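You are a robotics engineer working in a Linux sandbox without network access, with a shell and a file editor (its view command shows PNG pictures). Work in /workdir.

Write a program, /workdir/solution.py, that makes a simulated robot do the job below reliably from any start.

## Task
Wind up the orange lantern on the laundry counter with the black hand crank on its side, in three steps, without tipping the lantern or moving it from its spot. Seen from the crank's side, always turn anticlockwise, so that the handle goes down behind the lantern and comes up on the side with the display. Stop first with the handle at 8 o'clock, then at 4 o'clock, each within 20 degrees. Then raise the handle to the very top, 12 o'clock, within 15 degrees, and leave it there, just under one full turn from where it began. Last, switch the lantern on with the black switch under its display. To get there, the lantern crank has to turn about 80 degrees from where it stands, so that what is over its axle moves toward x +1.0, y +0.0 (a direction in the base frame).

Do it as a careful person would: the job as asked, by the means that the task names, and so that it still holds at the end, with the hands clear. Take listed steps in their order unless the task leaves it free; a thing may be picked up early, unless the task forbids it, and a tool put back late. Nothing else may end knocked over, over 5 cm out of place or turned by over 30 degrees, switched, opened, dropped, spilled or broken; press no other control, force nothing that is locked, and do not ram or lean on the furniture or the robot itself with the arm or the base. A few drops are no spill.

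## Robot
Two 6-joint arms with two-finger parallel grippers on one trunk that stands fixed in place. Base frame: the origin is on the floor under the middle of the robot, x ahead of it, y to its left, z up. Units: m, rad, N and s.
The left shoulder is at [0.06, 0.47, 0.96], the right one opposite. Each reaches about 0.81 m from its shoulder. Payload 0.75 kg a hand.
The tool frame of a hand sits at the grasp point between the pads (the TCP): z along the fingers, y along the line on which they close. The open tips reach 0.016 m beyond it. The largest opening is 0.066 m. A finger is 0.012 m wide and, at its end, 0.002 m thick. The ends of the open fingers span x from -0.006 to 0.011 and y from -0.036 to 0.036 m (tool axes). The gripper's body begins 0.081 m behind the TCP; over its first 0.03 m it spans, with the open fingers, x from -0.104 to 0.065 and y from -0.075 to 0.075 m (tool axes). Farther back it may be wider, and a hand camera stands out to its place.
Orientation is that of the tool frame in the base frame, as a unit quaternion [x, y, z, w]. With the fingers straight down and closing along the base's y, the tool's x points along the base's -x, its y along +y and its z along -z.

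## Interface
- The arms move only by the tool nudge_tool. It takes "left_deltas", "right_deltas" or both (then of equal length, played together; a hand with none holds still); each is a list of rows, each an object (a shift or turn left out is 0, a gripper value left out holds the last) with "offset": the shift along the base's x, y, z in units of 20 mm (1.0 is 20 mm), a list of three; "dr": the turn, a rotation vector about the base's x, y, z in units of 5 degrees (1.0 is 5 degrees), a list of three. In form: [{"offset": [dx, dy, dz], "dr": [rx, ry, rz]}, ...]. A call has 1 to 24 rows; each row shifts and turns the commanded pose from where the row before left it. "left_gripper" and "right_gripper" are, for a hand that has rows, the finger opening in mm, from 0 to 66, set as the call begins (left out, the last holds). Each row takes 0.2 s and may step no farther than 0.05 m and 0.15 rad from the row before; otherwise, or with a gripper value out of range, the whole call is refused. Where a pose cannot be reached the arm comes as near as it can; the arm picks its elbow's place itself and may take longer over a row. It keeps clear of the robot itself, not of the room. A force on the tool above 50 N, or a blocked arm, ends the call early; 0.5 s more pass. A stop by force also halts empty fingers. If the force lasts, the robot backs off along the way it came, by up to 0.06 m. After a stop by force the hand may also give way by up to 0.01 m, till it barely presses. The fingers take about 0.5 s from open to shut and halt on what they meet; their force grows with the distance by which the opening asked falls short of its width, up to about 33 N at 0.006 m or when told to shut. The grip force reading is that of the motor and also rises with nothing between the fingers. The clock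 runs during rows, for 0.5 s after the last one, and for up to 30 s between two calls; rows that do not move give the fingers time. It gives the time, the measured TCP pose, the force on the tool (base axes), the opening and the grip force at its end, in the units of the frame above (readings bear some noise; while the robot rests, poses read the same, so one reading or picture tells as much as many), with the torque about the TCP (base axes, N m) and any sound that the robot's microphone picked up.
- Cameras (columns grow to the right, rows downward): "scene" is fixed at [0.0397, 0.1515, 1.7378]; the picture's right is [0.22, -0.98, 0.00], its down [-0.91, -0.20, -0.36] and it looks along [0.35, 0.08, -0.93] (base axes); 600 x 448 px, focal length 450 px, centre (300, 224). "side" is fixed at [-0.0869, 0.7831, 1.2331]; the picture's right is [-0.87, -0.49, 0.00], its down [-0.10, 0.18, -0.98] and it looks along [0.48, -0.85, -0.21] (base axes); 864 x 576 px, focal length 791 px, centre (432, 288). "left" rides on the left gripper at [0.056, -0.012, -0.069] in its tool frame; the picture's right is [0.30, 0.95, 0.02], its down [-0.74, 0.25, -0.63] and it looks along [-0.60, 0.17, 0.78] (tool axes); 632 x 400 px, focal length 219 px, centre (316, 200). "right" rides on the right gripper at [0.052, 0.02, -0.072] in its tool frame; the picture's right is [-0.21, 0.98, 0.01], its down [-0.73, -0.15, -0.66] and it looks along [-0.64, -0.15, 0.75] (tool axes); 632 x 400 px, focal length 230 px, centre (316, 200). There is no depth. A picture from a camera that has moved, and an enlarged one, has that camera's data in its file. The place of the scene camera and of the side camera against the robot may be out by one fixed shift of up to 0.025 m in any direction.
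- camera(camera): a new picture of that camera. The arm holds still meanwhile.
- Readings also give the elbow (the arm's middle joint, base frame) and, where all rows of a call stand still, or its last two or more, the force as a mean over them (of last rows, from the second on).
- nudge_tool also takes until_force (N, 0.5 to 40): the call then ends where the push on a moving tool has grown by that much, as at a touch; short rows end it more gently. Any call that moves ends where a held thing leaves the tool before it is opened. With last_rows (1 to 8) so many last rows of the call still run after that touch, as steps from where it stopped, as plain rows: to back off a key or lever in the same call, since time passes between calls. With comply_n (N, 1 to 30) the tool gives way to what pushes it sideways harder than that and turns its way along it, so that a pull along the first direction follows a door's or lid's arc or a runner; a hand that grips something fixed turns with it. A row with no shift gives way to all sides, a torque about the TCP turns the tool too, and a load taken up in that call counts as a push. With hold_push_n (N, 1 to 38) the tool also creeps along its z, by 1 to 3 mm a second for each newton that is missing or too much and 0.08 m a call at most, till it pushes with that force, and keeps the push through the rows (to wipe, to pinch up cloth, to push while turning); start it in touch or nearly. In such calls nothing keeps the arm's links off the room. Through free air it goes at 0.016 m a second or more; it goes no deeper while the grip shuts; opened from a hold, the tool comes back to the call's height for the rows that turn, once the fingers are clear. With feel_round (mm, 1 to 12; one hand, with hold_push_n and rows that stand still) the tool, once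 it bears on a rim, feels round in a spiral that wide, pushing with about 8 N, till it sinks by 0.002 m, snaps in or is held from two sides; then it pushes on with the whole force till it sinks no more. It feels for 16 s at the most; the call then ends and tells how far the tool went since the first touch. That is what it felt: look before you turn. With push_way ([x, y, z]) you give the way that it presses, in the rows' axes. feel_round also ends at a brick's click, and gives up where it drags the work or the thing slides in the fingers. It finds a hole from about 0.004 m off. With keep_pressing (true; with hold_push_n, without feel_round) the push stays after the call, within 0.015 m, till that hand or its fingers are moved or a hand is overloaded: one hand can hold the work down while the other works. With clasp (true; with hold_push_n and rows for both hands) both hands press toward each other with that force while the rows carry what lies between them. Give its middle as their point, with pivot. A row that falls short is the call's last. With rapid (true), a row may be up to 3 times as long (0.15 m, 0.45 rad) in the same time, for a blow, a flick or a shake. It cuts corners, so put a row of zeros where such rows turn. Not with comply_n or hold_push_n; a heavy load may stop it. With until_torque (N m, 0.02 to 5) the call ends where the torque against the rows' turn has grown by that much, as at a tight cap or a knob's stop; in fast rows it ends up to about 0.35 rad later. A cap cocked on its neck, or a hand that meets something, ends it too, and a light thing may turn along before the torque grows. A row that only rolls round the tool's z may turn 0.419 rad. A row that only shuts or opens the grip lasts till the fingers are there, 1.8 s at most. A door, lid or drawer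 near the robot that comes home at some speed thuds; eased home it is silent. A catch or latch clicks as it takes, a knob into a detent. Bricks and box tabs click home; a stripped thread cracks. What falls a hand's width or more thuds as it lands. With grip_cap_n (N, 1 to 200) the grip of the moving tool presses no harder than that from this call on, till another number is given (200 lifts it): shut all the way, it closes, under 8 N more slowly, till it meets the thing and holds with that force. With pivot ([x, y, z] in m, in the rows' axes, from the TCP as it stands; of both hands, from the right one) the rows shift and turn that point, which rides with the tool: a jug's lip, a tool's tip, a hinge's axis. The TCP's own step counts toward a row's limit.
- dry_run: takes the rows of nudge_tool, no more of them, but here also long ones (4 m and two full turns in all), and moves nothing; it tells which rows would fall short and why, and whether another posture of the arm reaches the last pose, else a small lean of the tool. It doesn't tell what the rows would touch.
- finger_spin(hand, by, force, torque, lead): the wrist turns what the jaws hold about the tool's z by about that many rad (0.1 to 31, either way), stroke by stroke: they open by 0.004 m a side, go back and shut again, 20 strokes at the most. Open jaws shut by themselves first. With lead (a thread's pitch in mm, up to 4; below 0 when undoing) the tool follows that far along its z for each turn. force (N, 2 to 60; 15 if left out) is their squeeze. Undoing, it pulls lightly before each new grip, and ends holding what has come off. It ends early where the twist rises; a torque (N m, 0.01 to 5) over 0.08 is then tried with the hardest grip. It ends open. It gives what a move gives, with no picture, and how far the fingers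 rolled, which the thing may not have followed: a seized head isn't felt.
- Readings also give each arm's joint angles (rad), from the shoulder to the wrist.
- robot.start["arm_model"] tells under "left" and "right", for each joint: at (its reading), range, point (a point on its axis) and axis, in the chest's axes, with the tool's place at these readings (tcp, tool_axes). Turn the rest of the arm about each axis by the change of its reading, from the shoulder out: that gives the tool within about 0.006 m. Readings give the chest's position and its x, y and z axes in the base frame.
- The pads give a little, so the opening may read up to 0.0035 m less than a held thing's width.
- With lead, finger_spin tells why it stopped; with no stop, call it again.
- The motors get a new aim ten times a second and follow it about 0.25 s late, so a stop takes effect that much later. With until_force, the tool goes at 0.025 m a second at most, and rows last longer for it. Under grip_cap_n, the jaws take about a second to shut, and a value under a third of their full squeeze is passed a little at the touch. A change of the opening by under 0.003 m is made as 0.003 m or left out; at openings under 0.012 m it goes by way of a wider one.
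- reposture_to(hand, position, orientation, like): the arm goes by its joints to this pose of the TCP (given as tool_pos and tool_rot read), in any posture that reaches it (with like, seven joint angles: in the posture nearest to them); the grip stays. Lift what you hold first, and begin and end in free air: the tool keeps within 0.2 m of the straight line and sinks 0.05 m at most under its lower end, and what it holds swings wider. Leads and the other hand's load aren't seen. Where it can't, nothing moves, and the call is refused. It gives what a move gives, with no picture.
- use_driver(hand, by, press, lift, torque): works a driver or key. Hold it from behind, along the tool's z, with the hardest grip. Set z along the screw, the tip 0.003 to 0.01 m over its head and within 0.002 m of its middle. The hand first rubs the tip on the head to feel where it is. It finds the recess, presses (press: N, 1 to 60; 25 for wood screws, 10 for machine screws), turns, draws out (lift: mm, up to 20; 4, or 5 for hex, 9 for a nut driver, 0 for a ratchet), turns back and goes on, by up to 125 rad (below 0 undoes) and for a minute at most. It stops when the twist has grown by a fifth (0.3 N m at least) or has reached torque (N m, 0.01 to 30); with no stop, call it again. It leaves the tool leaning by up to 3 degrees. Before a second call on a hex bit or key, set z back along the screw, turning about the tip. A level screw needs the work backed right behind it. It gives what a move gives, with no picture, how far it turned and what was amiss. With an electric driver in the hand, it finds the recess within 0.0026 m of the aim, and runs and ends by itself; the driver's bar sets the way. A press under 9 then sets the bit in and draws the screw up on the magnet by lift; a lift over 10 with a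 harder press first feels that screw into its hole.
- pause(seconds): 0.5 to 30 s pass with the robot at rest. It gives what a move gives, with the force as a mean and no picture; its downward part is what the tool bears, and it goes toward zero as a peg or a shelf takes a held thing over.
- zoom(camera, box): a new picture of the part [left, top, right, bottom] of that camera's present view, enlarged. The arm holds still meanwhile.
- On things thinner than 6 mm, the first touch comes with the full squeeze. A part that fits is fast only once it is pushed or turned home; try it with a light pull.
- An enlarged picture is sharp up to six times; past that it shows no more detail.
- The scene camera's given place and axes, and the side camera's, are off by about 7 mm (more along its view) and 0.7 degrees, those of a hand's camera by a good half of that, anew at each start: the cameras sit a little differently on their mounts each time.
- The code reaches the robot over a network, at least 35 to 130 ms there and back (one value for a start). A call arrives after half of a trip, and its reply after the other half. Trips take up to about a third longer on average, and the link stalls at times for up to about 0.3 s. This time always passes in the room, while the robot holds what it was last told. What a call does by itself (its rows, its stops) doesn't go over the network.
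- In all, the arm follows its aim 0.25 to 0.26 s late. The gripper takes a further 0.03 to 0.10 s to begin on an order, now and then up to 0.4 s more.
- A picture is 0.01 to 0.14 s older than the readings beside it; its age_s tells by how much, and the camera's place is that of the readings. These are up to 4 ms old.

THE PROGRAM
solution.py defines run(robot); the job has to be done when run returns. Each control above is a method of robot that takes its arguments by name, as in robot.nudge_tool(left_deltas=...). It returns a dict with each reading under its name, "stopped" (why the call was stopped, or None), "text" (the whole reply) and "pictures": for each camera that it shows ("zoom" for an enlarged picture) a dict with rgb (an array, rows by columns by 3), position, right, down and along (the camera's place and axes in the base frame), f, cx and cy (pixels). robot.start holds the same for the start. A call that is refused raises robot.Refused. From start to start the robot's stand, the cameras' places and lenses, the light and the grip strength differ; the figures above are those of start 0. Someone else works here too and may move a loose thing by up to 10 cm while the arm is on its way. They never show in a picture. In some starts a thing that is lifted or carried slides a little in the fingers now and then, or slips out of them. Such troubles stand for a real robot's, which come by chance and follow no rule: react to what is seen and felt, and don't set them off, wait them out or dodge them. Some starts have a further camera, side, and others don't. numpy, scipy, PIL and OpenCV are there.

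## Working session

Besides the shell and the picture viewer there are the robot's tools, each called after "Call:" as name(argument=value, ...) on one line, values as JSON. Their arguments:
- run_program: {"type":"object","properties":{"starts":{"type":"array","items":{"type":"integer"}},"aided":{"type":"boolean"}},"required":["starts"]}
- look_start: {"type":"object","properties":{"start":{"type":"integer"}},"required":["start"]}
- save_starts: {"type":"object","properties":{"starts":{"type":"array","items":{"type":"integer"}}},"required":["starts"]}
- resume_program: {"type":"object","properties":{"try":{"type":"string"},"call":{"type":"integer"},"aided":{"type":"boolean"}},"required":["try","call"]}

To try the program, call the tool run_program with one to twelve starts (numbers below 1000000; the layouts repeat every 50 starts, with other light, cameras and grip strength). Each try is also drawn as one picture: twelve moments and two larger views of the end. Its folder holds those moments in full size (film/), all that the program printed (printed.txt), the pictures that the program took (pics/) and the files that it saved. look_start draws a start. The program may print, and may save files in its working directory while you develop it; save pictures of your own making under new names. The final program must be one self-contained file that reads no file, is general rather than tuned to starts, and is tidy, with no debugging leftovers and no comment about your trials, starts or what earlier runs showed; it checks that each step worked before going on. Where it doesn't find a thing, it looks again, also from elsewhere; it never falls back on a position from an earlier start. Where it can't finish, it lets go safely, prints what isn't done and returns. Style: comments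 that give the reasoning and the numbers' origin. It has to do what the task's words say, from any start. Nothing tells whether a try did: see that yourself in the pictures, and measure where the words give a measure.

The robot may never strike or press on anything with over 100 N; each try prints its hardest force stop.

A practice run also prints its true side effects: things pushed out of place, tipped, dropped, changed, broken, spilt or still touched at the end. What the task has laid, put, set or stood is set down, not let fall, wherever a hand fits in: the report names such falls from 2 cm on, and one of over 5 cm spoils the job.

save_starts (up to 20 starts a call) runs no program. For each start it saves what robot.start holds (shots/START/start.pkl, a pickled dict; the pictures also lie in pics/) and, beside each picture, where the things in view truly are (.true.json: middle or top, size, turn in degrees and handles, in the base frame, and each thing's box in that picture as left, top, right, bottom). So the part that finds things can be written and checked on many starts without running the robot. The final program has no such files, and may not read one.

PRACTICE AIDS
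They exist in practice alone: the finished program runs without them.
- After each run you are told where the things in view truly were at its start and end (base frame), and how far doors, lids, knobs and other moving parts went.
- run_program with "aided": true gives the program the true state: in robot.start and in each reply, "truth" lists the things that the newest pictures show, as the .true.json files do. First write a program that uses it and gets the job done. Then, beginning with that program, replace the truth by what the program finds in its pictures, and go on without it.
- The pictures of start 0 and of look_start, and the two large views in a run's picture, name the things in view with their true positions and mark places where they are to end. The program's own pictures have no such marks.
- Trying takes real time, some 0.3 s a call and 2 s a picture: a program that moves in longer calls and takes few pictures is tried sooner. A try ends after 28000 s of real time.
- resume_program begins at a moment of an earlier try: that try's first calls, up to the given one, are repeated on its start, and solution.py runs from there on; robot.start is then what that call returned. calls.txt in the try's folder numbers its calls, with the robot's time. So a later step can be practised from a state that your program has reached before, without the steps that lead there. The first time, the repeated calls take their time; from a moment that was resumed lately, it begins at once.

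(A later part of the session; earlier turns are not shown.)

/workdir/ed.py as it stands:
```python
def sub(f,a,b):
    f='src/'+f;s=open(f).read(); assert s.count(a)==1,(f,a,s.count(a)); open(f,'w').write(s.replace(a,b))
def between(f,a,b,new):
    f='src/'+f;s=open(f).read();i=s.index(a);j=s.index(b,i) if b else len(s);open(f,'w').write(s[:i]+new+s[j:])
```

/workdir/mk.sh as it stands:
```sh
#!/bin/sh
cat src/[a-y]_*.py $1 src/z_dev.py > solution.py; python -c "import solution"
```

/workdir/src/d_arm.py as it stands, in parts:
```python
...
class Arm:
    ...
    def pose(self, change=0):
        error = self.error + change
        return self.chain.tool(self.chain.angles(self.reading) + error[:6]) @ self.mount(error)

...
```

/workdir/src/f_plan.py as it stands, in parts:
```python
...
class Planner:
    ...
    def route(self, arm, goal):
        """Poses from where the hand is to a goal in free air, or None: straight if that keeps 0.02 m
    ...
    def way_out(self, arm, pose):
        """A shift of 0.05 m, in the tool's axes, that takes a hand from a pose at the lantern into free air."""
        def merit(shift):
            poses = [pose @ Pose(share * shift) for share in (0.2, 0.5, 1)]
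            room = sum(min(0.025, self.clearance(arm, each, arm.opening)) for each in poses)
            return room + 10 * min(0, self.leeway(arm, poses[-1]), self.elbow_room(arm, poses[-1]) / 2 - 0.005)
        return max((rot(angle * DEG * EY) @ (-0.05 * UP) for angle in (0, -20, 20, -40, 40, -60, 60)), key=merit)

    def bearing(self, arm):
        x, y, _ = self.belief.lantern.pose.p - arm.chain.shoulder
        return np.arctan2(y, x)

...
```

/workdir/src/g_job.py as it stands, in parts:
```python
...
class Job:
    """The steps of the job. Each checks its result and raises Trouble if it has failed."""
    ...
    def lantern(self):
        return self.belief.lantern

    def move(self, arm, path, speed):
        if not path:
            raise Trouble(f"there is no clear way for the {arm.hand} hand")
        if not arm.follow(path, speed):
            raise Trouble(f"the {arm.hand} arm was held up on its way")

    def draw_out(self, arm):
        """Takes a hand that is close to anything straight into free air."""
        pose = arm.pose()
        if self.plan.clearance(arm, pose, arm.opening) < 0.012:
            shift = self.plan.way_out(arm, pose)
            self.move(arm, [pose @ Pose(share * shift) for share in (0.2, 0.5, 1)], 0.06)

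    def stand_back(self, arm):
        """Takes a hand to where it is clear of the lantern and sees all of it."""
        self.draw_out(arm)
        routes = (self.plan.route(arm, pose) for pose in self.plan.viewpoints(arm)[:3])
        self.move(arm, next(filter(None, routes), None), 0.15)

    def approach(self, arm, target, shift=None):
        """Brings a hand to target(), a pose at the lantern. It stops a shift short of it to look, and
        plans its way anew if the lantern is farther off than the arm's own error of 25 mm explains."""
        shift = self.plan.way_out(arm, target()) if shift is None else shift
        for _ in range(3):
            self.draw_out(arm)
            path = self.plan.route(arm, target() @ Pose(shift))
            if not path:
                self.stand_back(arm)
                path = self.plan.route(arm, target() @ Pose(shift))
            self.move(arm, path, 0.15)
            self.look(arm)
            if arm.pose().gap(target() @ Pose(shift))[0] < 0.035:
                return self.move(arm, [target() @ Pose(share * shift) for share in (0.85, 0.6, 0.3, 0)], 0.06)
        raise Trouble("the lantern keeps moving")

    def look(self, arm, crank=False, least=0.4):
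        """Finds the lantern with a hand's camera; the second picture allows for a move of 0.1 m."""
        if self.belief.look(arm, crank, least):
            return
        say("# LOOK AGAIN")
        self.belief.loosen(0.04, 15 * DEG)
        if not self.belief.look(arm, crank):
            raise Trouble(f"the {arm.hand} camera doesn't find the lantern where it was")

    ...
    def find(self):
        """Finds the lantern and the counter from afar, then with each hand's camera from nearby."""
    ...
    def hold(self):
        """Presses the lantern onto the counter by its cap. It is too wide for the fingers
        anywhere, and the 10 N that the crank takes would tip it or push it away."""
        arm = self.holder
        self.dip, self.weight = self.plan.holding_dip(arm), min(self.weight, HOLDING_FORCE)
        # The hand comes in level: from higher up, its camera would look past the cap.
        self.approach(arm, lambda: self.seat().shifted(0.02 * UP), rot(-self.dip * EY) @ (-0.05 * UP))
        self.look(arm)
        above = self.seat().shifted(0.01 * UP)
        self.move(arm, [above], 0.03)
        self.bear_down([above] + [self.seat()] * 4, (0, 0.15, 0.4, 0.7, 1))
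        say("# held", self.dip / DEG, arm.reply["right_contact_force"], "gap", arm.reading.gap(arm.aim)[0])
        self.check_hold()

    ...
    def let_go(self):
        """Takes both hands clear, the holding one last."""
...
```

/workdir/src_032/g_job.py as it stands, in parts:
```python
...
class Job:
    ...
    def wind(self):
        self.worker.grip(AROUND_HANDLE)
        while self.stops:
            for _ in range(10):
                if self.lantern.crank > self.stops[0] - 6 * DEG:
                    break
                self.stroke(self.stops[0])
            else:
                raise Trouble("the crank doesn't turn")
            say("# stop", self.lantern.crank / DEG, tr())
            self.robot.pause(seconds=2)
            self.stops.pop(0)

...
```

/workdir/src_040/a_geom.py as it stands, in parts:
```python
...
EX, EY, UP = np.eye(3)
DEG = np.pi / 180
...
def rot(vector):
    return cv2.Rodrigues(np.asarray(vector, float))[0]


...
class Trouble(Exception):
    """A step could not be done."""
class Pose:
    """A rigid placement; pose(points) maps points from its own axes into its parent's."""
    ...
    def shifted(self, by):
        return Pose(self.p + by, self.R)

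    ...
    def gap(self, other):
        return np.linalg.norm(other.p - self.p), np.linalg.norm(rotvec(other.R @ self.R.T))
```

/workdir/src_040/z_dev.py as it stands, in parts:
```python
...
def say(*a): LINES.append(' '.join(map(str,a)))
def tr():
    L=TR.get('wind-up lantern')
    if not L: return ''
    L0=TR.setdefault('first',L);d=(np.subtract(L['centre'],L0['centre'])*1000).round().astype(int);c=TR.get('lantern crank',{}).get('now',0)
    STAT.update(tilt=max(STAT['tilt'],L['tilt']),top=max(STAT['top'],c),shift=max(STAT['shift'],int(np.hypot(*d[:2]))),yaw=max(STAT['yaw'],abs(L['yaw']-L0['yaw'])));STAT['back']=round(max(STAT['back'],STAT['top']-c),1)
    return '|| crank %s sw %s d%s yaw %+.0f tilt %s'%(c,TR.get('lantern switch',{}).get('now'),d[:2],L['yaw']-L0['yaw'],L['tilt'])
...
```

Call:
run_program(starts=[102,206,311,417,520,625])

```text
start 102: the program ran to its end; ended at 344 s after 208 calls; force stops 0; side effects: none; picture: runs/040_start102/film.png
truly, at the start (base frame, m): lantern crank middle [0.412, 0.158, 0.981], turned to 40.0 degrees (shut 0.0, open 360.0); lantern switch middle [0.418, 0.064, 0.919], turned to -10.0 degrees (shut -10.0, open 10.0); wind-up lantern middle [0.447, 0.104, 0.986], turned -37.0 degrees; canvas shoe middle [0.469, -0.239, 0.912], turned 3.0 degrees; hand towel middle [0.466, 0.59, 0.936], its own corners [[0.298, 0.548, 0.818], [0.617, 0.595, 0.808], [0.627, 0.612, 0.84], [0.311, 0.596, 0.82]], 12% lying open; shoe dryer button middle [0.575, -0.266, 0.895], slid to -0.0 (shut 0.0, open 0.003); tea towel middle [0.61, 0.521, 1.188], its own corners [[0.467, 0.502, 1.085], [0.741, 0.519, 1.094], [0.746, 0.55, 1.087], [0.476, 0.523, 1.096]], 12% lying open
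truly, at the end (base frame, m): lantern crank middle [0.393, 0.131, 0.988], turned to 352.4 degrees (shut 0.0, open 360.0); lantern switch middle [0.417, 0.059, 0.92], turned to 10.0 degrees (shut -10.0, open 10.0); wind-up lantern middle [0.445, 0.1, 0.986], turned -35.0 degrees; canvas shoe middle [0.469, -0.239, 0.912], turned 3.0 degrees; tea towel middle [0.61, 0.521, 1.188], its own corners [[0.467, 0.502, 1.085], [0.741, 0.519, 1.094], [0.746, 0.55, 1.087], [0.476, 0.523, 1.096]], 12% lying open
truly, parts that move: lantern crank turns from 0 (shut) to 360 (open) degrees: 40 at the start, 39.9 to 352.4 on the way, 352.4 at the end; lantern switch turns from -10 (shut) to 10 (open) degrees: -10 at the start, -10 to 10 on the way, 10 at the end; shoe dryer button slides from 0 (shut) to 3 (open) mm: -0 at the start, -0 to -0 on the way, -0 at the end; sewing drawer slides from 0 (shut) to 390 (open) mm: 0 at the start, 0 to 0 on the way, 0 at the end
The handle rests -1 degrees from 8 o'clock.
The handle rests -4 degrees from 4 o'clock.
The handle rests -6 degrees from 12 o'clock.
The switch has clicked over.

start 206: the program ran to its end; ended at 312 s after 168 calls; force stops 0; side effects: none; picture: runs/040_start206/film.png
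truly, at the start (base frame, m): lantern crank middle [0.518, 0.116, 0.983], turned to 40.0 degrees (shut 0.0, open 360.0); lantern switch middle [0.425, 0.109, 0.922], turned to -10.0 degrees (shut -10.0, open 10.0); wind-up lantern middle [0.464, 0.08, 0.988], turned -126.0 degrees; hand towel middle [0.473, 0.571, 0.939], its own corners [[0.304, 0.53, 0.821], [0.624, 0.575, 0.811], [0.634, 0.592, 0.842], [0.318, 0.579, 0.822]], 12% lying open; tea towel middle [0.617, 0.502, 1.191], its own corners [[0.474, 0.484, 1.088], [0.747, 0.499, 1.097], [0.753, 0.529, 1.09], [0.482, 0.504, 1.099]], 12% lying open; canvas shoe middle [0.471, -0.258, 0.914], turned 3.0 degrees; shoe dryer button middle [0.576, -0.285, 0.897], slid to -0.0 (shut 0.0, open 0.003)
truly, at the end (base frame, m): lantern crank middle [0.498, 0.131, 0.991], turned to 356.9 degrees (shut 0.0, open 360.0); lantern switch middle [0.423, 0.111, 0.923], turned to 10.0 degrees (shut -10.0, open 10.0); wind-up lantern middle [0.463, 0.081, 0.988], turned -127.0 degrees; canvas shoe middle [0.471, -0.258, 0.914], turned 3.0 degrees; shoe dryer button middle [0.576, -0.285, 0.897], slid to -0.0 (shut 0.0, open 0.003); tea towel middle [0.617, 0.502, 1.191], its own corners [[0.474, 0.484, 1.088], [0.747, 0.499, 1.097], [0.753, 0.529, 1.09], [0.482, 0.504, 1.099]], 12% lying open
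truly, parts that move: lantern crank turns from 0 (shut) to 360 (open) degrees: 40 at the start, 40 to 356.9 on the way, 356.9 at the end; lantern switch turns from -10 (shut) to 10 (open) degrees: -10 at the start, -10 to 10 on the way, 10 at the end; shoe dryer button slides from 0 (shut) to 3 (open) mm: -0 at the start, -0 to -0 on the way, -0 at the end; sewing drawer slides from 0 (shut) to 390 (open) mm: 0 at the start, 0 to 0 on the way, 0 at the end
The handle rests +1 degrees from 8 o'clock.
The handle rests -1 degrees from 4 o'clock.
The handle rests -3 degrees from 12 o'clock.
The switch has clicked over.

start 311: the program ran to its end; ended at 189 s after 105 calls; force stops 0; side effects: none; picture: runs/040_start311/film.png
truly, at the start (base frame, m): lantern crank middle [0.435, 0.15, 0.989], turned to 40.0 degrees (shut 0.0, open 360.0); lantern switch middle [0.36, 0.093, 0.928], turned to -10.0 degrees (shut -10.0, open 10.0); wind-up lantern middle [0.41, 0.09, 0.994], turned -93.0 degrees; canvas shoe middle [0.385, -0.242, 0.92], turned -2.0 degrees; shoe dryer button middle [0.487, -0.279, 0.903], slid to -0.0 (shut 0.0, open 0.003); tea towel middle [0.599, 0.501, 1.197], its own corners [[0.455, 0.496, 1.094], [0.729, 0.486, 1.103], [0.737, 0.516, 1.096], [0.466, 0.515, 1.105]], 12% lying open
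truly, at the end (base frame, m): lantern crank middle [0.41, 0.152, 0.997], turned to 358.3 degrees (shut 0.0, open 360.0); lantern switch middle [0.359, 0.093, 0.928], turned to 10.0 degrees (shut -10.0, open 10.0); wind-up lantern middle [0.408, 0.091, 0.994], turned -93.0 degrees; canvas shoe middle [0.385, -0.242, 0.92], turned -2.0 degrees; shoe dryer button middle [0.487, -0.279, 0.903], slid to -0.0 (shut 0.0, open 0.003); tea towel middle [0.599, 0.501, 1.197], its own corners [[0.455, 0.496, 1.094], [0.729, 0.486, 1.103], [0.737, 0.516, 1.096], [0.466, 0.515, 1.105]], 12% lying open; hand towel middle [0.462, 0.583, 0.944], its own corners [[0.291, 0.558, 0.827], [0.613, 0.573, 0.816], [0.625, 0.589, 0.848], [0.308, 0.604, 0.828]], 12% lying open; shoe dryer middle [0.653, -0.167, 0.953], turned -89.0 degrees
truly, parts that move: lantern crank turns from 0 (shut) to 360 (open) degrees: 40 at the start, 39.9 to 358.3 on the way, 358.3 at the end; lantern switch turns from -10 (shut) to 10 (open) degrees: -10 at the start, -10 to 10 on the way, 10 at the end; shoe dryer button slides from 0 (shut) to 3 (open) mm: -0 at the start, -0 to -0 on the way, -0 at the end; sewing drawer slides from 0 (shut) to 390 (open) mm: 0 at the start, 0 to 0 on the way, 0 at the end
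The handle rests -1 degrees from 8 o'clock.
The handle rests +1 degrees from 4 o'clock.
The handle rests -2 degrees from 12 o'clock.
The switch has clicked over.

start 417: the program ran to its end; ended at 261 s after 146 calls; force stops 0; side effects: none; picture: runs/040_start417/film.png
truly, at the start (base frame, m): lantern crank middle [0.455, 0.142, 0.986], turned to 40.0 degrees (shut 0.0, open 360.0); lantern switch middle [0.362, 0.154, 0.925], turned to -10.0 degrees (shut -10.0, open 10.0); left loafer middle [0.455, -0.577, 0.917], turned 8.0 degrees; canvas shoe middle [0.392, -0.231, 0.917], turned 1.0 degrees; shoe dryer button middle [0.496, -0.262, 0.9], slid to -0.0 (shut 0.0, open 0.003); wind-up lantern middle [0.395, 0.117, 0.991], turned -137.0 degrees; right loafer middle [0.736, -0.467, 0.917], turned -84.0 degrees; shoe polisher switch middle [0.668, -0.694, 0.99], turned to -10.0 degrees (shut -10.0, open 10.0); tea towel middle [0.568, 0.523, 1.194], its own corners [[0.424, 0.51, 1.091], [0.698, 0.515, 1.1], [0.705, 0.544, 1.092], [0.433, 0.53, 1.102]], 12% lying open; hand towel middle [0.427, 0.597, 0.941], its own corners [[0.257, 0.563, 0.824], [0.578, 0.595, 0.813], [0.589, 0.612, 0.845], [0.272, 0.611, 0.825]], 12% lying open; bead scoop middle [0.441, -0.827, 0.901], turned 179.0 degrees; shoe polisher middle [0.739, -0.788, 0.99], turned -86.0 degrees
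truly, at the end (base frame, m): lantern crank middle [0.442, 0.158, 0.994], turned to 356.3 degrees (shut 0.0, open 360.0); lantern switch middle [0.365, 0.153, 0.925], turned to 10.0 degrees (shut -10.0, open 10.0); wind-up lantern middle [0.399, 0.116, 0.991], turned -138.0 degrees; canvas shoe middle [0.392, -0.231, 0.917], turned 1.0 degrees; shoe dryer button middle [0.496, -0.262, 0.9], slid to -0.0 (shut 0.0, open 0.003); tea towel middle [0.568, 0.523, 1.194], its own corners [[0.424, 0.51, 1.091], [0.698, 0.515, 1.1], [0.705, 0.544, 1.092], [0.433, 0.53, 1.102]], 12% lying open; hand towel middle [0.427, 0.597, 0.941], its own corners [[0.257, 0.563, 0.824], [0.578, 0.595, 0.813], [0.589, 0.612, 0.845], [0.272, 0.611, 0.825]], 12% lying open
truly, parts that move: lantern crank turns from 0 (shut) to 360 (open) degrees: 40 at the start, 40 to 356.3 on the way, 356.3 at the end; lantern switch turns from -10 (shut) to 10 (open) degrees: -10 at the start, -10 to 10 on the way, 10 at the end; shoe dryer button slides from 0 (shut) to 3 (open) mm: -0 at the start, -0 to -0 on the way, -0 at the end; shoe polisher switch turns from -10 (shut) to 10 (open) degrees: -10 at the start, -10 to -10 on the way, -10 at the end; sewing drawer slides from 0 (shut) to 390 (open) mm: 0 at the start, 0 to 0 on the way, 0 at the end
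The handle rests -1 degrees from 8 o'clock.
The handle rests -1 degrees from 4 o'clock.
The handle rests -4 degrees from 12 o'clock.
The switch has clicked over.

start 520: the program ran to its end; ended at 314 s after 193 calls; force stops 0; side effects: none; picture: runs/040_start520/film.png
truly, at the start (base frame, m): lantern crank middle [0.498, 0.094, 0.98], turned to 40.0 degrees (shut 0.0, open 360.0); lantern switch middle [0.408, 0.121, 0.919], turned to -10.0 degrees (shut -10.0, open 10.0); wind-up lantern middle [0.435, 0.079, 0.985], turned -147.0 degrees; canvas shoe middle [0.378, -0.263, 0.911], turned -9.0 degrees; shoe dryer button middle [0.476, -0.311, 0.894], slid to -0.0 (shut 0.0, open 0.003); hand towel middle [0.55, 0.548, 0.935], its own corners [[0.376, 0.542, 0.818], [0.698, 0.521, 0.807], [0.712, 0.536, 0.839], [0.399, 0.587, 0.819]], 12% lying open; tea towel middle [0.676, 0.451, 1.188], its own corners [[0.533, 0.462, 1.085], [0.803, 0.421, 1.094], [0.815, 0.45, 1.086], [0.545, 0.48, 1.096]], 12% lying open
truly, at the end (base frame, m): lantern crank middle [0.486, 0.112, 0.988], turned to 356.6 degrees (shut 0.0, open 360.0); lantern switch middle [0.41, 0.12, 0.919], turned to 10.0 degrees (shut -10.0, open 10.0); wind-up lantern middle [0.436, 0.078, 0.985], turned -148.0 degrees; canvas shoe middle [0.378, -0.263, 0.911], turned -9.0 degrees; tea towel middle [0.676, 0.451, 1.188], its own corners [[0.533, 0.462, 1.085], [0.803, 0.421, 1.094], [0.815, 0.45, 1.086], [0.545, 0.48, 1.096]], 12% lying open; shoe dryer button middle [0.476, -0.311, 0.894], slid to -0.0 (shut 0.0, open 0.003); hand towel middle [0.55, 0.548, 0.935], its own corners [[0.376, 0.542, 0.818], [0.698, 0.521, 0.807], [0.712, 0.536, 0.839],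 [0.399, 0.587, 0.819]], 12% lying open; shoe dryer middle [0.654, -0.219, 0.944], turned -96.0 degrees
truly, parts that move: lantern crank turns from 0 (shut) to 360 (open) degrees: 40 at the start, 40 to 356.6 on the way, 356.6 at the end; lantern switch turns from -10 (shut) to 10 (open) degrees: -10 at the start, -10 to 10 on the way, 10 at the end; shoe dryer button slides from 0 (shut) to 3 (open) mm: -0 at the start, -0 to -0 on the way, -0 at the end; sewing drawer slides from 0 (shut) to 390 (open) mm: 64.9 at the start, 64.9 to 64.9 on the way, 64.9 at the end
The handle rests +1 degrees from 8 o'clock.
The handle rests +0 degrees from 4 o'clock.
The handle rests -4 degrees from 12 o'clock.
The switch has clicked over.

start 625: the program ran to its end; ended at 219 s after 133 calls; force stops 0; side effects: none; picture: runs/040_start625/film.png
truly, at the start (base frame, m): lantern crank middle [0.433, 0.163, 0.992], turned to 40.0 degrees (shut 0.0, open 360.0); lantern switch middle [0.442, 0.069, 0.931], turned to -10.0 degrees (shut -10.0, open 10.0); wind-up lantern middle [0.47, 0.11, 0.997], turned -35.0 degrees; canvas shoe middle [0.462, -0.243, 0.923], turned 2.0 degrees; hand towel middle [0.484, 0.586, 0.948], its own corners [[0.314, 0.549, 0.83], [0.635, 0.586, 0.819], [0.645, 0.603, 0.851], [0.329, 0.597, 0.831]], 12% lying open; tea towel middle [0.626, 0.513, 1.2], its own corners [[0.483, 0.498, 1.097], [0.756, 0.507, 1.106], [0.763, 0.537, 1.099], [0.492, 0.519, 1.108]], 12% lying open; shoe dryer button middle [0.566, -0.273, 0.906], slid to -0.0 (shut 0.0, open 0.003)
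truly, at the end (base frame, m): lantern crank middle [0.42, 0.143, 1.0], turned to 359.8 degrees (shut 0.0, open 360.0); lantern switch middle [0.442, 0.068, 0.931], turned to 10.0 degrees (shut -10.0, open 10.0); wind-up lantern middle [0.47, 0.109, 0.997], turned -35.0 degrees; canvas shoe middle [0.462, -0.243, 0.923], turned 2.0 degrees; shoe dryer button middle [0.566, -0.273, 0.906], slid to -0.0 (shut 0.0, open 0.003); tea towel middle [0.626, 0.513, 1.2], its own corners [[0.483, 0.498, 1.097], [0.756, 0.507, 1.106], [0.763, 0.537, 1.099], [0.492, 0.519, 1.108]], 12% lying open; shoe dryer middle [0.724, -0.149, 0.956], turned -85.0 degrees
truly, parts that move: lantern crank turns from 0 (shut) to 360 (open) degrees: 40 at the start, 40 to 360.5 on the way, 359.8 at the end; lantern switch turns from -10 (shut) to 10 (open) degrees: -10 at the start, -10 to 10 on the way, 10 at the end; shoe dryer button slides from 0 (shut) to 3 (open) mm: -0 at the start, -0 to -0 on the way, -0 at the end; sewing drawer slides from 0 (shut) to 390 (open) mm: 0 at the start, 0 to 0 on the way, 0 at the end
The handle rests +2 degrees from 8 o'clock.
The handle rests +1 degrees from 4 o'clock.
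The handle rests -0 degrees from 12 o'clock.
The switch has clicked over.
```

```bash
cd /workdir && cat > omv.py <<'E'

def run(robot):
    job = Job(robot)
    for ang in (0,90,180,270):
        try:
            job.find()
            d=0.09*np.array([np.cos(ang*DEG+job.plan.bearing(job.holder)),np.sin(ang*DEG+job.plan.bearing(job.holder)),0])
            job.lantern.pose=job.lantern.pose.shifted(d)
            job.hold(); print(ang,'held',tr())
        except Trouble as t: print(ang,'T',t,tr())
        finally: job.let_go()
E
./mk.sh omv.py
```

```text
(no output)
```

Call:
run_program(starts=[8,13], aided=true)

```text
start 8: the program ran to its end; ended at 101 s after 67 calls; force stops 0; side effects: none; picture: runs/041_start8/film.png
truly, at the start (base frame, m): lantern crank middle [0.367, 0.098, 0.987], turned to 40.0 degrees (shut 0.0, open 360.0); lantern switch middle [0.359, 0.005, 0.925], turned to -10.0 degrees (shut -10.0, open 10.0); wind-up lantern middle [0.394, 0.04, 0.992], turned -45.0 degrees; canvas shoe middle [0.354, -0.327, 0.918], turned -3.0 degrees; shoe dryer middle [0.604, -0.266, 0.951], turned -96.0 degrees
truly, at the end (base frame, m): lantern crank middle [0.367, 0.095, 0.987], turned to 40.0 degrees (shut 0.0, open 360.0); lantern switch middle [0.353, 0.002, 0.925], turned to -10.0 degrees (shut -10.0, open 10.0); wind-up lantern middle [0.39, 0.035, 0.992], turned -49.0 degrees; canvas shoe middle [0.354, -0.327, 0.918], turned -3.0 degrees; shoe dryer middle [0.604, -0.266, 0.951], turned -96.0 degrees; tea towel middle [0.635, 0.403, 1.194], its own corners [[0.492, 0.416, 1.091], [0.762, 0.372, 1.1], [0.774, 0.4, 1.093], [0.505, 0.434, 1.102]], 12% lying open
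truly, parts that move: lantern crank turns from 0 (shut) to 360 (open) degrees: 40 at the start, 40 to 40 on the way, 40 at the end; lantern switch turns from -10 (shut) to 10 (open) degrees: -10 at the start, -10 to -10 on the way, -10 at the end
0 T the right camera doesn't find the lantern where it was || crank 40.0 sw -10.0 d[0 0] yaw +0 tilt 0
90 T the right camera doesn't find the lantern where it was || crank 40.0 sw -10.0 d[-4 -5] yaw -4 tilt 0
180 T the right camera doesn't find the lantern where it was || crank 40.0 sw -10.0 d[-4 -5] yaw -4 tilt 0
270 T the right camera doesn't find the lantern where it was || crank 40.0 sw -10.0 d[-4 -5] yaw -4 tilt 0
{'tilt': 0, 'back': 0, 'top': 40.0, 'shift': 6, 'yaw': 4.0, 't': 101.1} || crank 40.0 sw -10.0 d[-4 -5] yaw -4 tilt 0 ['# LOOK AGAIN', '# LOOK AGAIN', '# LOOK AGAIN', '# LOOK AGAIN'] []

start 13: the program ran to its end; ended at 105 s after 68 calls; force stops 0; side effects: none; picture: runs/041_start13/film.png
truly, at the start (base frame, m): lantern crank middle [0.546, -0.074, 0.987], turned to 40.0 degrees (shut 0.0, open 360.0); lantern switch middle [0.454, -0.057, 0.925], turned to -10.0 degrees (shut -10.0, open 10.0); wind-up lantern middle [0.485, -0.095, 0.991], turned -141.0 degrees; canvas shoe middle [0.421, -0.443, 0.917], turned -8.0 degrees; shoe dryer button middle [0.519, -0.49, 0.9], slid to -0.0 (shut 0.0, open 0.003); hand towel middle [0.583, 0.37, 0.942], its own corners [[0.41, 0.362, 0.824], [0.732, 0.345, 0.814], [0.746, 0.36, 0.846], [0.433, 0.407, 0.825]], 12% lying open
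truly, at the end (base frame, m): lantern crank middle [0.512, -0.106, 0.987], turned to 40.1 degrees (shut 0.0, open 360.0); lantern switch middle [0.424, -0.073, 0.925], turned to -10.0 degrees (shut -10.0, open 10.0); wind-up lantern middle [0.448, -0.116, 0.991], turned -151.0 degrees; canvas shoe middle [0.421, -0.443, 0.917], turned -8.0 degrees; shoe dryer button middle [0.519, -0.49, 0.9], slid to -0.0 (shut 0.0, open 0.003); shoe dryer middle [0.696, -0.396, 0.95], turned -95.0 degrees; tea towel middle [0.711, 0.274, 1.194], its own corners [[0.567, 0.284, 1.091], [0.838, 0.246, 1.1], [0.85, 0.275, 1.093], [0.58, 0.302, 1.102]], 12% lying open; hand towel middle [0.583, 0.37, 0.942], its own corners [[0.41, 0.362, 0.824], [0.732, 0.345, 0.814], [0.746, 0.36, 0.846], [0.433, 0.407, 0.825]], 12% lying open
truly, parts that move: lantern crank turns from 0 (shut) to 360 (open) degrees: 40 at the start, 40 to 40.1 on the way, 40.1 at the end; lantern switch turns from -10 (shut) to 10 (open) degrees: -10 at the start, -10 to -10 on the way, -10 at the end; shoe dryer button slides from 0 (shut) to 3 (open) mm: -0 at the start, -0 to -0 on the way, -0 at the end
0 T the right camera doesn't find the lantern where it was || crank 40.0 sw -10.0 d[2 2] yaw +0 tilt 0
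90 held || crank 40.1 sw -10.0 d[-37 -21] yaw -10 tilt 0
180 T the right camera doesn't find the lantern where it was || crank 40.1 sw -10.0 d[-37 -21] yaw -10 tilt 0
270 T the right camera doesn't find the lantern where it was || crank 40.1 sw -10.0 d[-37 -21] yaw -10 tilt 0
{'tilt': 0, 'back': 0, 'top': 40.1, 'shift': 42, 'yaw': 10.0, 't': 105.4} || crank 40.1 sw -10.0 d[-37 -21] yaw -10 tilt 0 ['# LOOK AGAIN', '# LOOK AGAIN', '# LOOK AGAIN', '# LOOK AGAIN'] []
```

```bash
cd /workdir && cat > e1.py <<'E'
from ed import *
g='g_job.py'
between(g,"    def approach(","    def look(",'''    def approach(self, arm, target, shift=None, stride=np.inf):
        """Brings a hand to target(), a pose at the lantern. It stops to look after each stride and a shift short of
        the target, and plans anew if the lantern is farther off than the arm's own error of 25 mm explains."""
        shift = self.plan.way_out(arm, target()) if shift is None else shift
        for _ in range(10):
            self.draw_out(arm)
            path = self.plan.route(arm, target() @ Pose(shift))
            if not path:
                self.stand_back(arm)
                path = self.plan.route(arm, target() @ Pose(shift)) or []
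            leg = path[:1 + sum(arm.pose().gap(pose)[0] < stride for pose in path[1:])]
            self.move(arm, leg, 0.15)
            self.look(arm)
            if leg == path and arm.pose().gap(target() @ Pose(shift))[0] < 0.035:
                return self.move(arm, [target() @ Pose(share * shift) for share in (0.85, 0.6, 0.3, 0)], 0.06)
        raise Trouble("the lantern keeps moving")

''')
sub(g,'''        for _ in range(10):
            self.draw_out(arm)
''','''        self.draw_out(arm)
        for _ in range(10):
''')
sub(g,'''        # The hand comes in level: from higher up, its camera would look past the cap.
''','''        # The hand comes in level: from higher up, its camera would look past the cap.
        # Until it is held the lantern may be moved by someone, hence the short strides.
''')
sub(g,"rot(-self.dip * EY) @ (-0.05 * UP))","rot(-self.dip * EY) @ (-0.05 * UP), stride=0.05)")
E
python e1.py; cat > omv.py <<'E'

def run(robot):
    job = Job(robot)
    for ang in (0,90,270,None):
        try:
            job.find()
            if ang is not None:
                d=0.09*np.array([np.cos(ang*DEG+job.plan.bearing(job.holder)),np.sin(ang*DEG+job.plan.bearing(job.holder)),0])
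                job.lantern.pose=job.lantern.pose.shifted(d)
            say('# go',ang)
            job.hold(); print(ang,'held',tr())
        except Trouble as t: print(ang,'T',t,tr())
        finally: job.let_go()
E
./mk.sh omv.py
```

```text
(no output)
```

Call:
run_program(starts=[8,13], aided=true)

```text
start 8: the program ran to its end; ended at 135 s after 89 calls; force stops 0; side effects: none; picture: runs/042_start8/film.png
truly, at the start (base frame, m): lantern crank middle [0.367, 0.098, 0.987], turned to 40.0 degrees (shut 0.0, open 360.0); lantern switch middle [0.359, 0.005, 0.925], turned to -10.0 degrees (shut -10.0, open 10.0); wind-up lantern middle [0.394, 0.04, 0.992], turned -45.0 degrees; canvas shoe middle [0.354, -0.327, 0.918], turned -3.0 degrees; shoe dryer middle [0.604, -0.266, 0.951], turned -96.0 degrees
truly, at the end (base frame, m): lantern crank middle [0.368, 0.1, 0.987], turned to 40.0 degrees (shut 0.0, open 360.0); lantern switch middle [0.359, 0.007, 0.925], turned to -10.0 degrees (shut -10.0, open 10.0); wind-up lantern middle [0.395, 0.041, 0.992], turned -46.0 degrees; canvas shoe middle [0.354, -0.327, 0.918], turned -3.0 degrees; tea towel middle [0.635, 0.403, 1.194], its own corners [[0.492, 0.416, 1.091], [0.762, 0.372, 1.1], [0.774, 0.4, 1.093], [0.505, 0.434, 1.102]], 12% lying open; shoe dryer middle [0.604, -0.266, 0.951], turned -96.0 degrees; hand towel middle [0.51, 0.502, 0.942], its own corners [[0.337, 0.499, 0.824], [0.658, 0.473, 0.814], [0.672, 0.487, 0.846], [0.36, 0.543, 0.825]], 12% lying open
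truly, parts that move: lantern crank turns from 0 (shut) to 360 (open) degrees: 40 at the start, 40 to 40 on the way, 40 at the end; lantern switch turns from -10 (shut) to 10 (open) degrees: -10 at the start, -10 to -10 on the way, -10 at the end
0 T the right camera doesn't find the lantern where it was || crank 40.0 sw -10.0 d[0 0] yaw +0 tilt 0
90 held || crank 40.0 sw -10.0 d[1 0] yaw -1 tilt 0
270 held || crank 40.0 sw -10.0 d[1 1] yaw -1 tilt 0
None held || crank 40.0 sw -10.0 d[1 1] yaw -1 tilt 0
{'tilt': 0, 'back': 0, 'top': 40.0, 'shift': 1, 'yaw': 1.0, 't': 134.9} || crank 40.0 sw -10.0 d[1 1] yaw -1 tilt 0 ['# LOOK AGAIN', '# LOOK AGAIN', '# LOOK AGAIN'] []

start 13: the program ran to its end; ended at 132 s after 86 calls; force stops 0; side effects: none; picture: runs/042_start13/film.png
truly, at the start (base frame, m): lantern crank middle [0.546, -0.074, 0.987], turned to 40.0 degrees (shut 0.0, open 360.0); lantern switch middle [0.454, -0.057, 0.925], turned to -10.0 degrees (shut -10.0, open 10.0); wind-up lantern middle [0.485, -0.095, 0.991], turned -141.0 degrees; canvas shoe middle [0.421, -0.443, 0.917], turned -8.0 degrees; shoe dryer button middle [0.519, -0.49, 0.9], slid to -0.0 (shut 0.0, open 0.003); hand towel middle [0.583, 0.37, 0.942], its own corners [[0.41, 0.362, 0.824], [0.732, 0.345, 0.814], [0.746, 0.36, 0.846], [0.433, 0.407, 0.825]], 12% lying open
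truly, at the end (base frame, m): lantern crank middle [0.545, -0.075, 0.987], turned to 40.1 degrees (shut 0.0, open 360.0); lantern switch middle [0.453, -0.057, 0.925], turned to -10.0 degrees (shut -10.0, open 10.0); wind-up lantern middle [0.484, -0.096, 0.991], turned -142.0 degrees; canvas shoe middle [0.421, -0.443, 0.917], turned -8.0 degrees; shoe dryer button middle [0.519, -0.49, 0.9], slid to -0.0 (shut 0.0, open 0.003); tea towel middle [0.711, 0.274, 1.194], its own corners [[0.567, 0.284, 1.091], [0.838, 0.246, 1.1], [0.85, 0.275, 1.093], [0.58, 0.302, 1.102]], 12% lying open; hand towel middle [0.583, 0.37, 0.942], its own corners [[0.41, 0.362, 0.824], [0.732, 0.345, 0.814], [0.746, 0.36, 0.846], [0.433, 0.407, 0.825]], 12% lying open
truly, parts that move: lantern crank turns from 0 (shut) to 360 (open) degrees: 40 at the start, 40 to 40.1 on the way, 40.1 at the end; lantern switch turns from -10 (shut) to 10 (open) degrees: -10 at the start, -10 to -10 on the way, -10 at the end; shoe dryer button slides from 0 (shut) to 3 (open) mm: -0 at the start, -0 to -0 on the way, -0 at the end
0 held || crank 40.0 sw -10.0 d[0 0] yaw +0 tilt 0
90 held || crank 40.0 sw -10.0 d[-1 -1] yaw +0 tilt 0
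270 T the right camera doesn't find the lantern where it was || crank 40.1 sw -10.0 d[-1 -1] yaw +0 tilt 0
None held || crank 40.1 sw -10.0 d[-1 -1] yaw -1 tilt 0
{'tilt': 0, 'back': 0, 'top': 40.1, 'shift': 1, 'yaw': 1.0, 't': 132.2} || crank 40.1 sw -10.0 d[-1 -1] yaw -1 tilt 0 ['# LOOK AGAIN', '# LOOK AGAIN', '# LOOK AGAIN'] []
```

```bash
cd /workdir && for s in 8 13; do sed -n '/# go None/,/# seat/p' runs/042_start$s/trace.txt | cut -c1-130; done
```

```text
# go None
114.3 r 6  err [-0.3  1.1  1. ] [ 0.1 -0.1 -0. ] F [ 9 17  8] w 0.066 || crank 40.0 sw -10.0 d[1 1] yaw -1 tilt 0
   pic 40 q0.75 n315 [-1.3 -0.3  0.6] [-0.1  0.   0.   0. ] crank 40.0 sup 0.59 33 chi 1 || crank 40.0 sw -10.0 d[1 1] yaw -1 tilt
117.3 r 8  err [-0.5  0.6 -0.6] [-0.1  0.2  0.1] F [-1  3  8] w 0.066 || crank 40.0 sw -10.0 d[1 1] yaw -1 tilt 0
   pic 41 q0.74 n225 [ 0.4 -0.2 -0.1] [-0.  -0.   0.1  0.1] crank 40.1 sup 0.79 16 chi 0 || crank 40.0 sw -10.0 d[1 1] yaw -1 tilt
120.1 r 8  err [-0.2 -0.1 -1. ] [-0.1  0.   0.1] F [-12 -17  -7] w 0.066 || crank 40.0 sw -10.0 d[1 1] yaw -1 tilt 0
   pic 42 q0.76 n220 [-1.1 -0.3 -0.3] [0.  0.2 0.2 0.1] crank 40.1 sup 0.00 0 chi 0 || crank 40.0 sw -10.0 d[1 1] yaw -1 tilt 0
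122.0 r 4  err [ 0.3 -0.1 -1.5] [ 0.  -0.2  0.1] F [2 4 7] w 0.066 || crank 40.0 sw -10.0 d[1 1] yaw -1 tilt 0
125.5 r 15  err [0.7 0.7 0.7] [ 0.7  0.2 -0.1] F [ 4  6 34] w 0.066 || crank 40.0 sw -10.0 d[1 1] yaw -1 tilt 0
# held 24.0 [4.0, 6.1, 34.0] gap 0.07009614133616213
# seat [0.7 0.7 0.7] || crank 40.0 sw -10.0 d[1 1] yaw -1 tilt 0
# go None
109.0 r 6  err [0.5 0.5 1. ] [ 0.1 -0.4 -0. ] F [0 2 6] w 0.066 || crank 40.1 sw -10.0 d[-1 -1] yaw +0 tilt 0
   pic 36 q0.71 n287 [ 0.2 -0.  -0.1] [-0.1 -0.1  0.2  0. ] crank 42.4 sup 0.00 0 chi 0 || crank 40.1 sw -10.0 d[-1 -1] yaw +0 til
111.8 r 6  err [ 0.4 -0.5 -0.3] [-0.2  0.  -0.2] F [-2  0  5] w 0.066 || crank 40.1 sw -10.0 d[-1 -1] yaw +0 tilt 0
   pic 37 q0.70 n237 [-0.1  0.6  0.6] [ 0.1  0.2 -0.1 -0. ] crank 42.4 sup 0.00 0 chi 0 || crank 40.1 sw -10.0 d[-1 -1] yaw +0 til
114.3 r 6  err [-0.3 -0.2 -1. ] [-0.2  0.1  0.3] F [-3  0  5] w 0.066 || crank 40.1 sw -10.0 d[-1 -1] yaw +0 tilt 0
   pic 38 q0.75 n230 [-0.1 -0.3  0.2] [-0.1  0.2 -0.1 -0. ] crank 42.4 sup 0.00 0 chi 0 || crank 40.1 sw -10.0 d[-1 -1] yaw +0 til
117.2 r 8  err [ 0.2 -0.6 -2.9] [ 0.1  0.3 -0.1] F [-12 -10  -6] w 0.066 || crank 40.1 sw -10.0 d[-1 -1] yaw +0 tilt 0
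   pic 39 q0.71 n233 [-0.6 -0.4 -0.3] [-0.1  0.2  0.3  0. ] crank 42.4 sup 0.00 0 chi 0 || crank 40.1 sw -10.0 d[-1 -1] yaw +0 til
119.2 r 4  err [ 1.5 -0.7  0.6] [-0.1 -0.4 -0.2] F [1 0 6] w 0.066 || crank 40.1 sw -10.0 d[-1 -1] yaw +0 tilt 0
123.0 r 15  err [0.8 0.1 1.5] [ 0.9  0.1 -0.4] F [ 0  1 33] w 0.066 || crank 40.1 sw -10.0 d[-1 -1] yaw -1 tilt 0
# held 23.0 [-0.3, 1.2, 33.0] gap 0.06313411210508457
# seat [0.8 0.1 1.5] || crank 40.1 sw -10.0 d[-1 -1] yaw -1 tilt 0
```

```bash
cd /workdir && ./mk.sh
```

```text
(no output)
```

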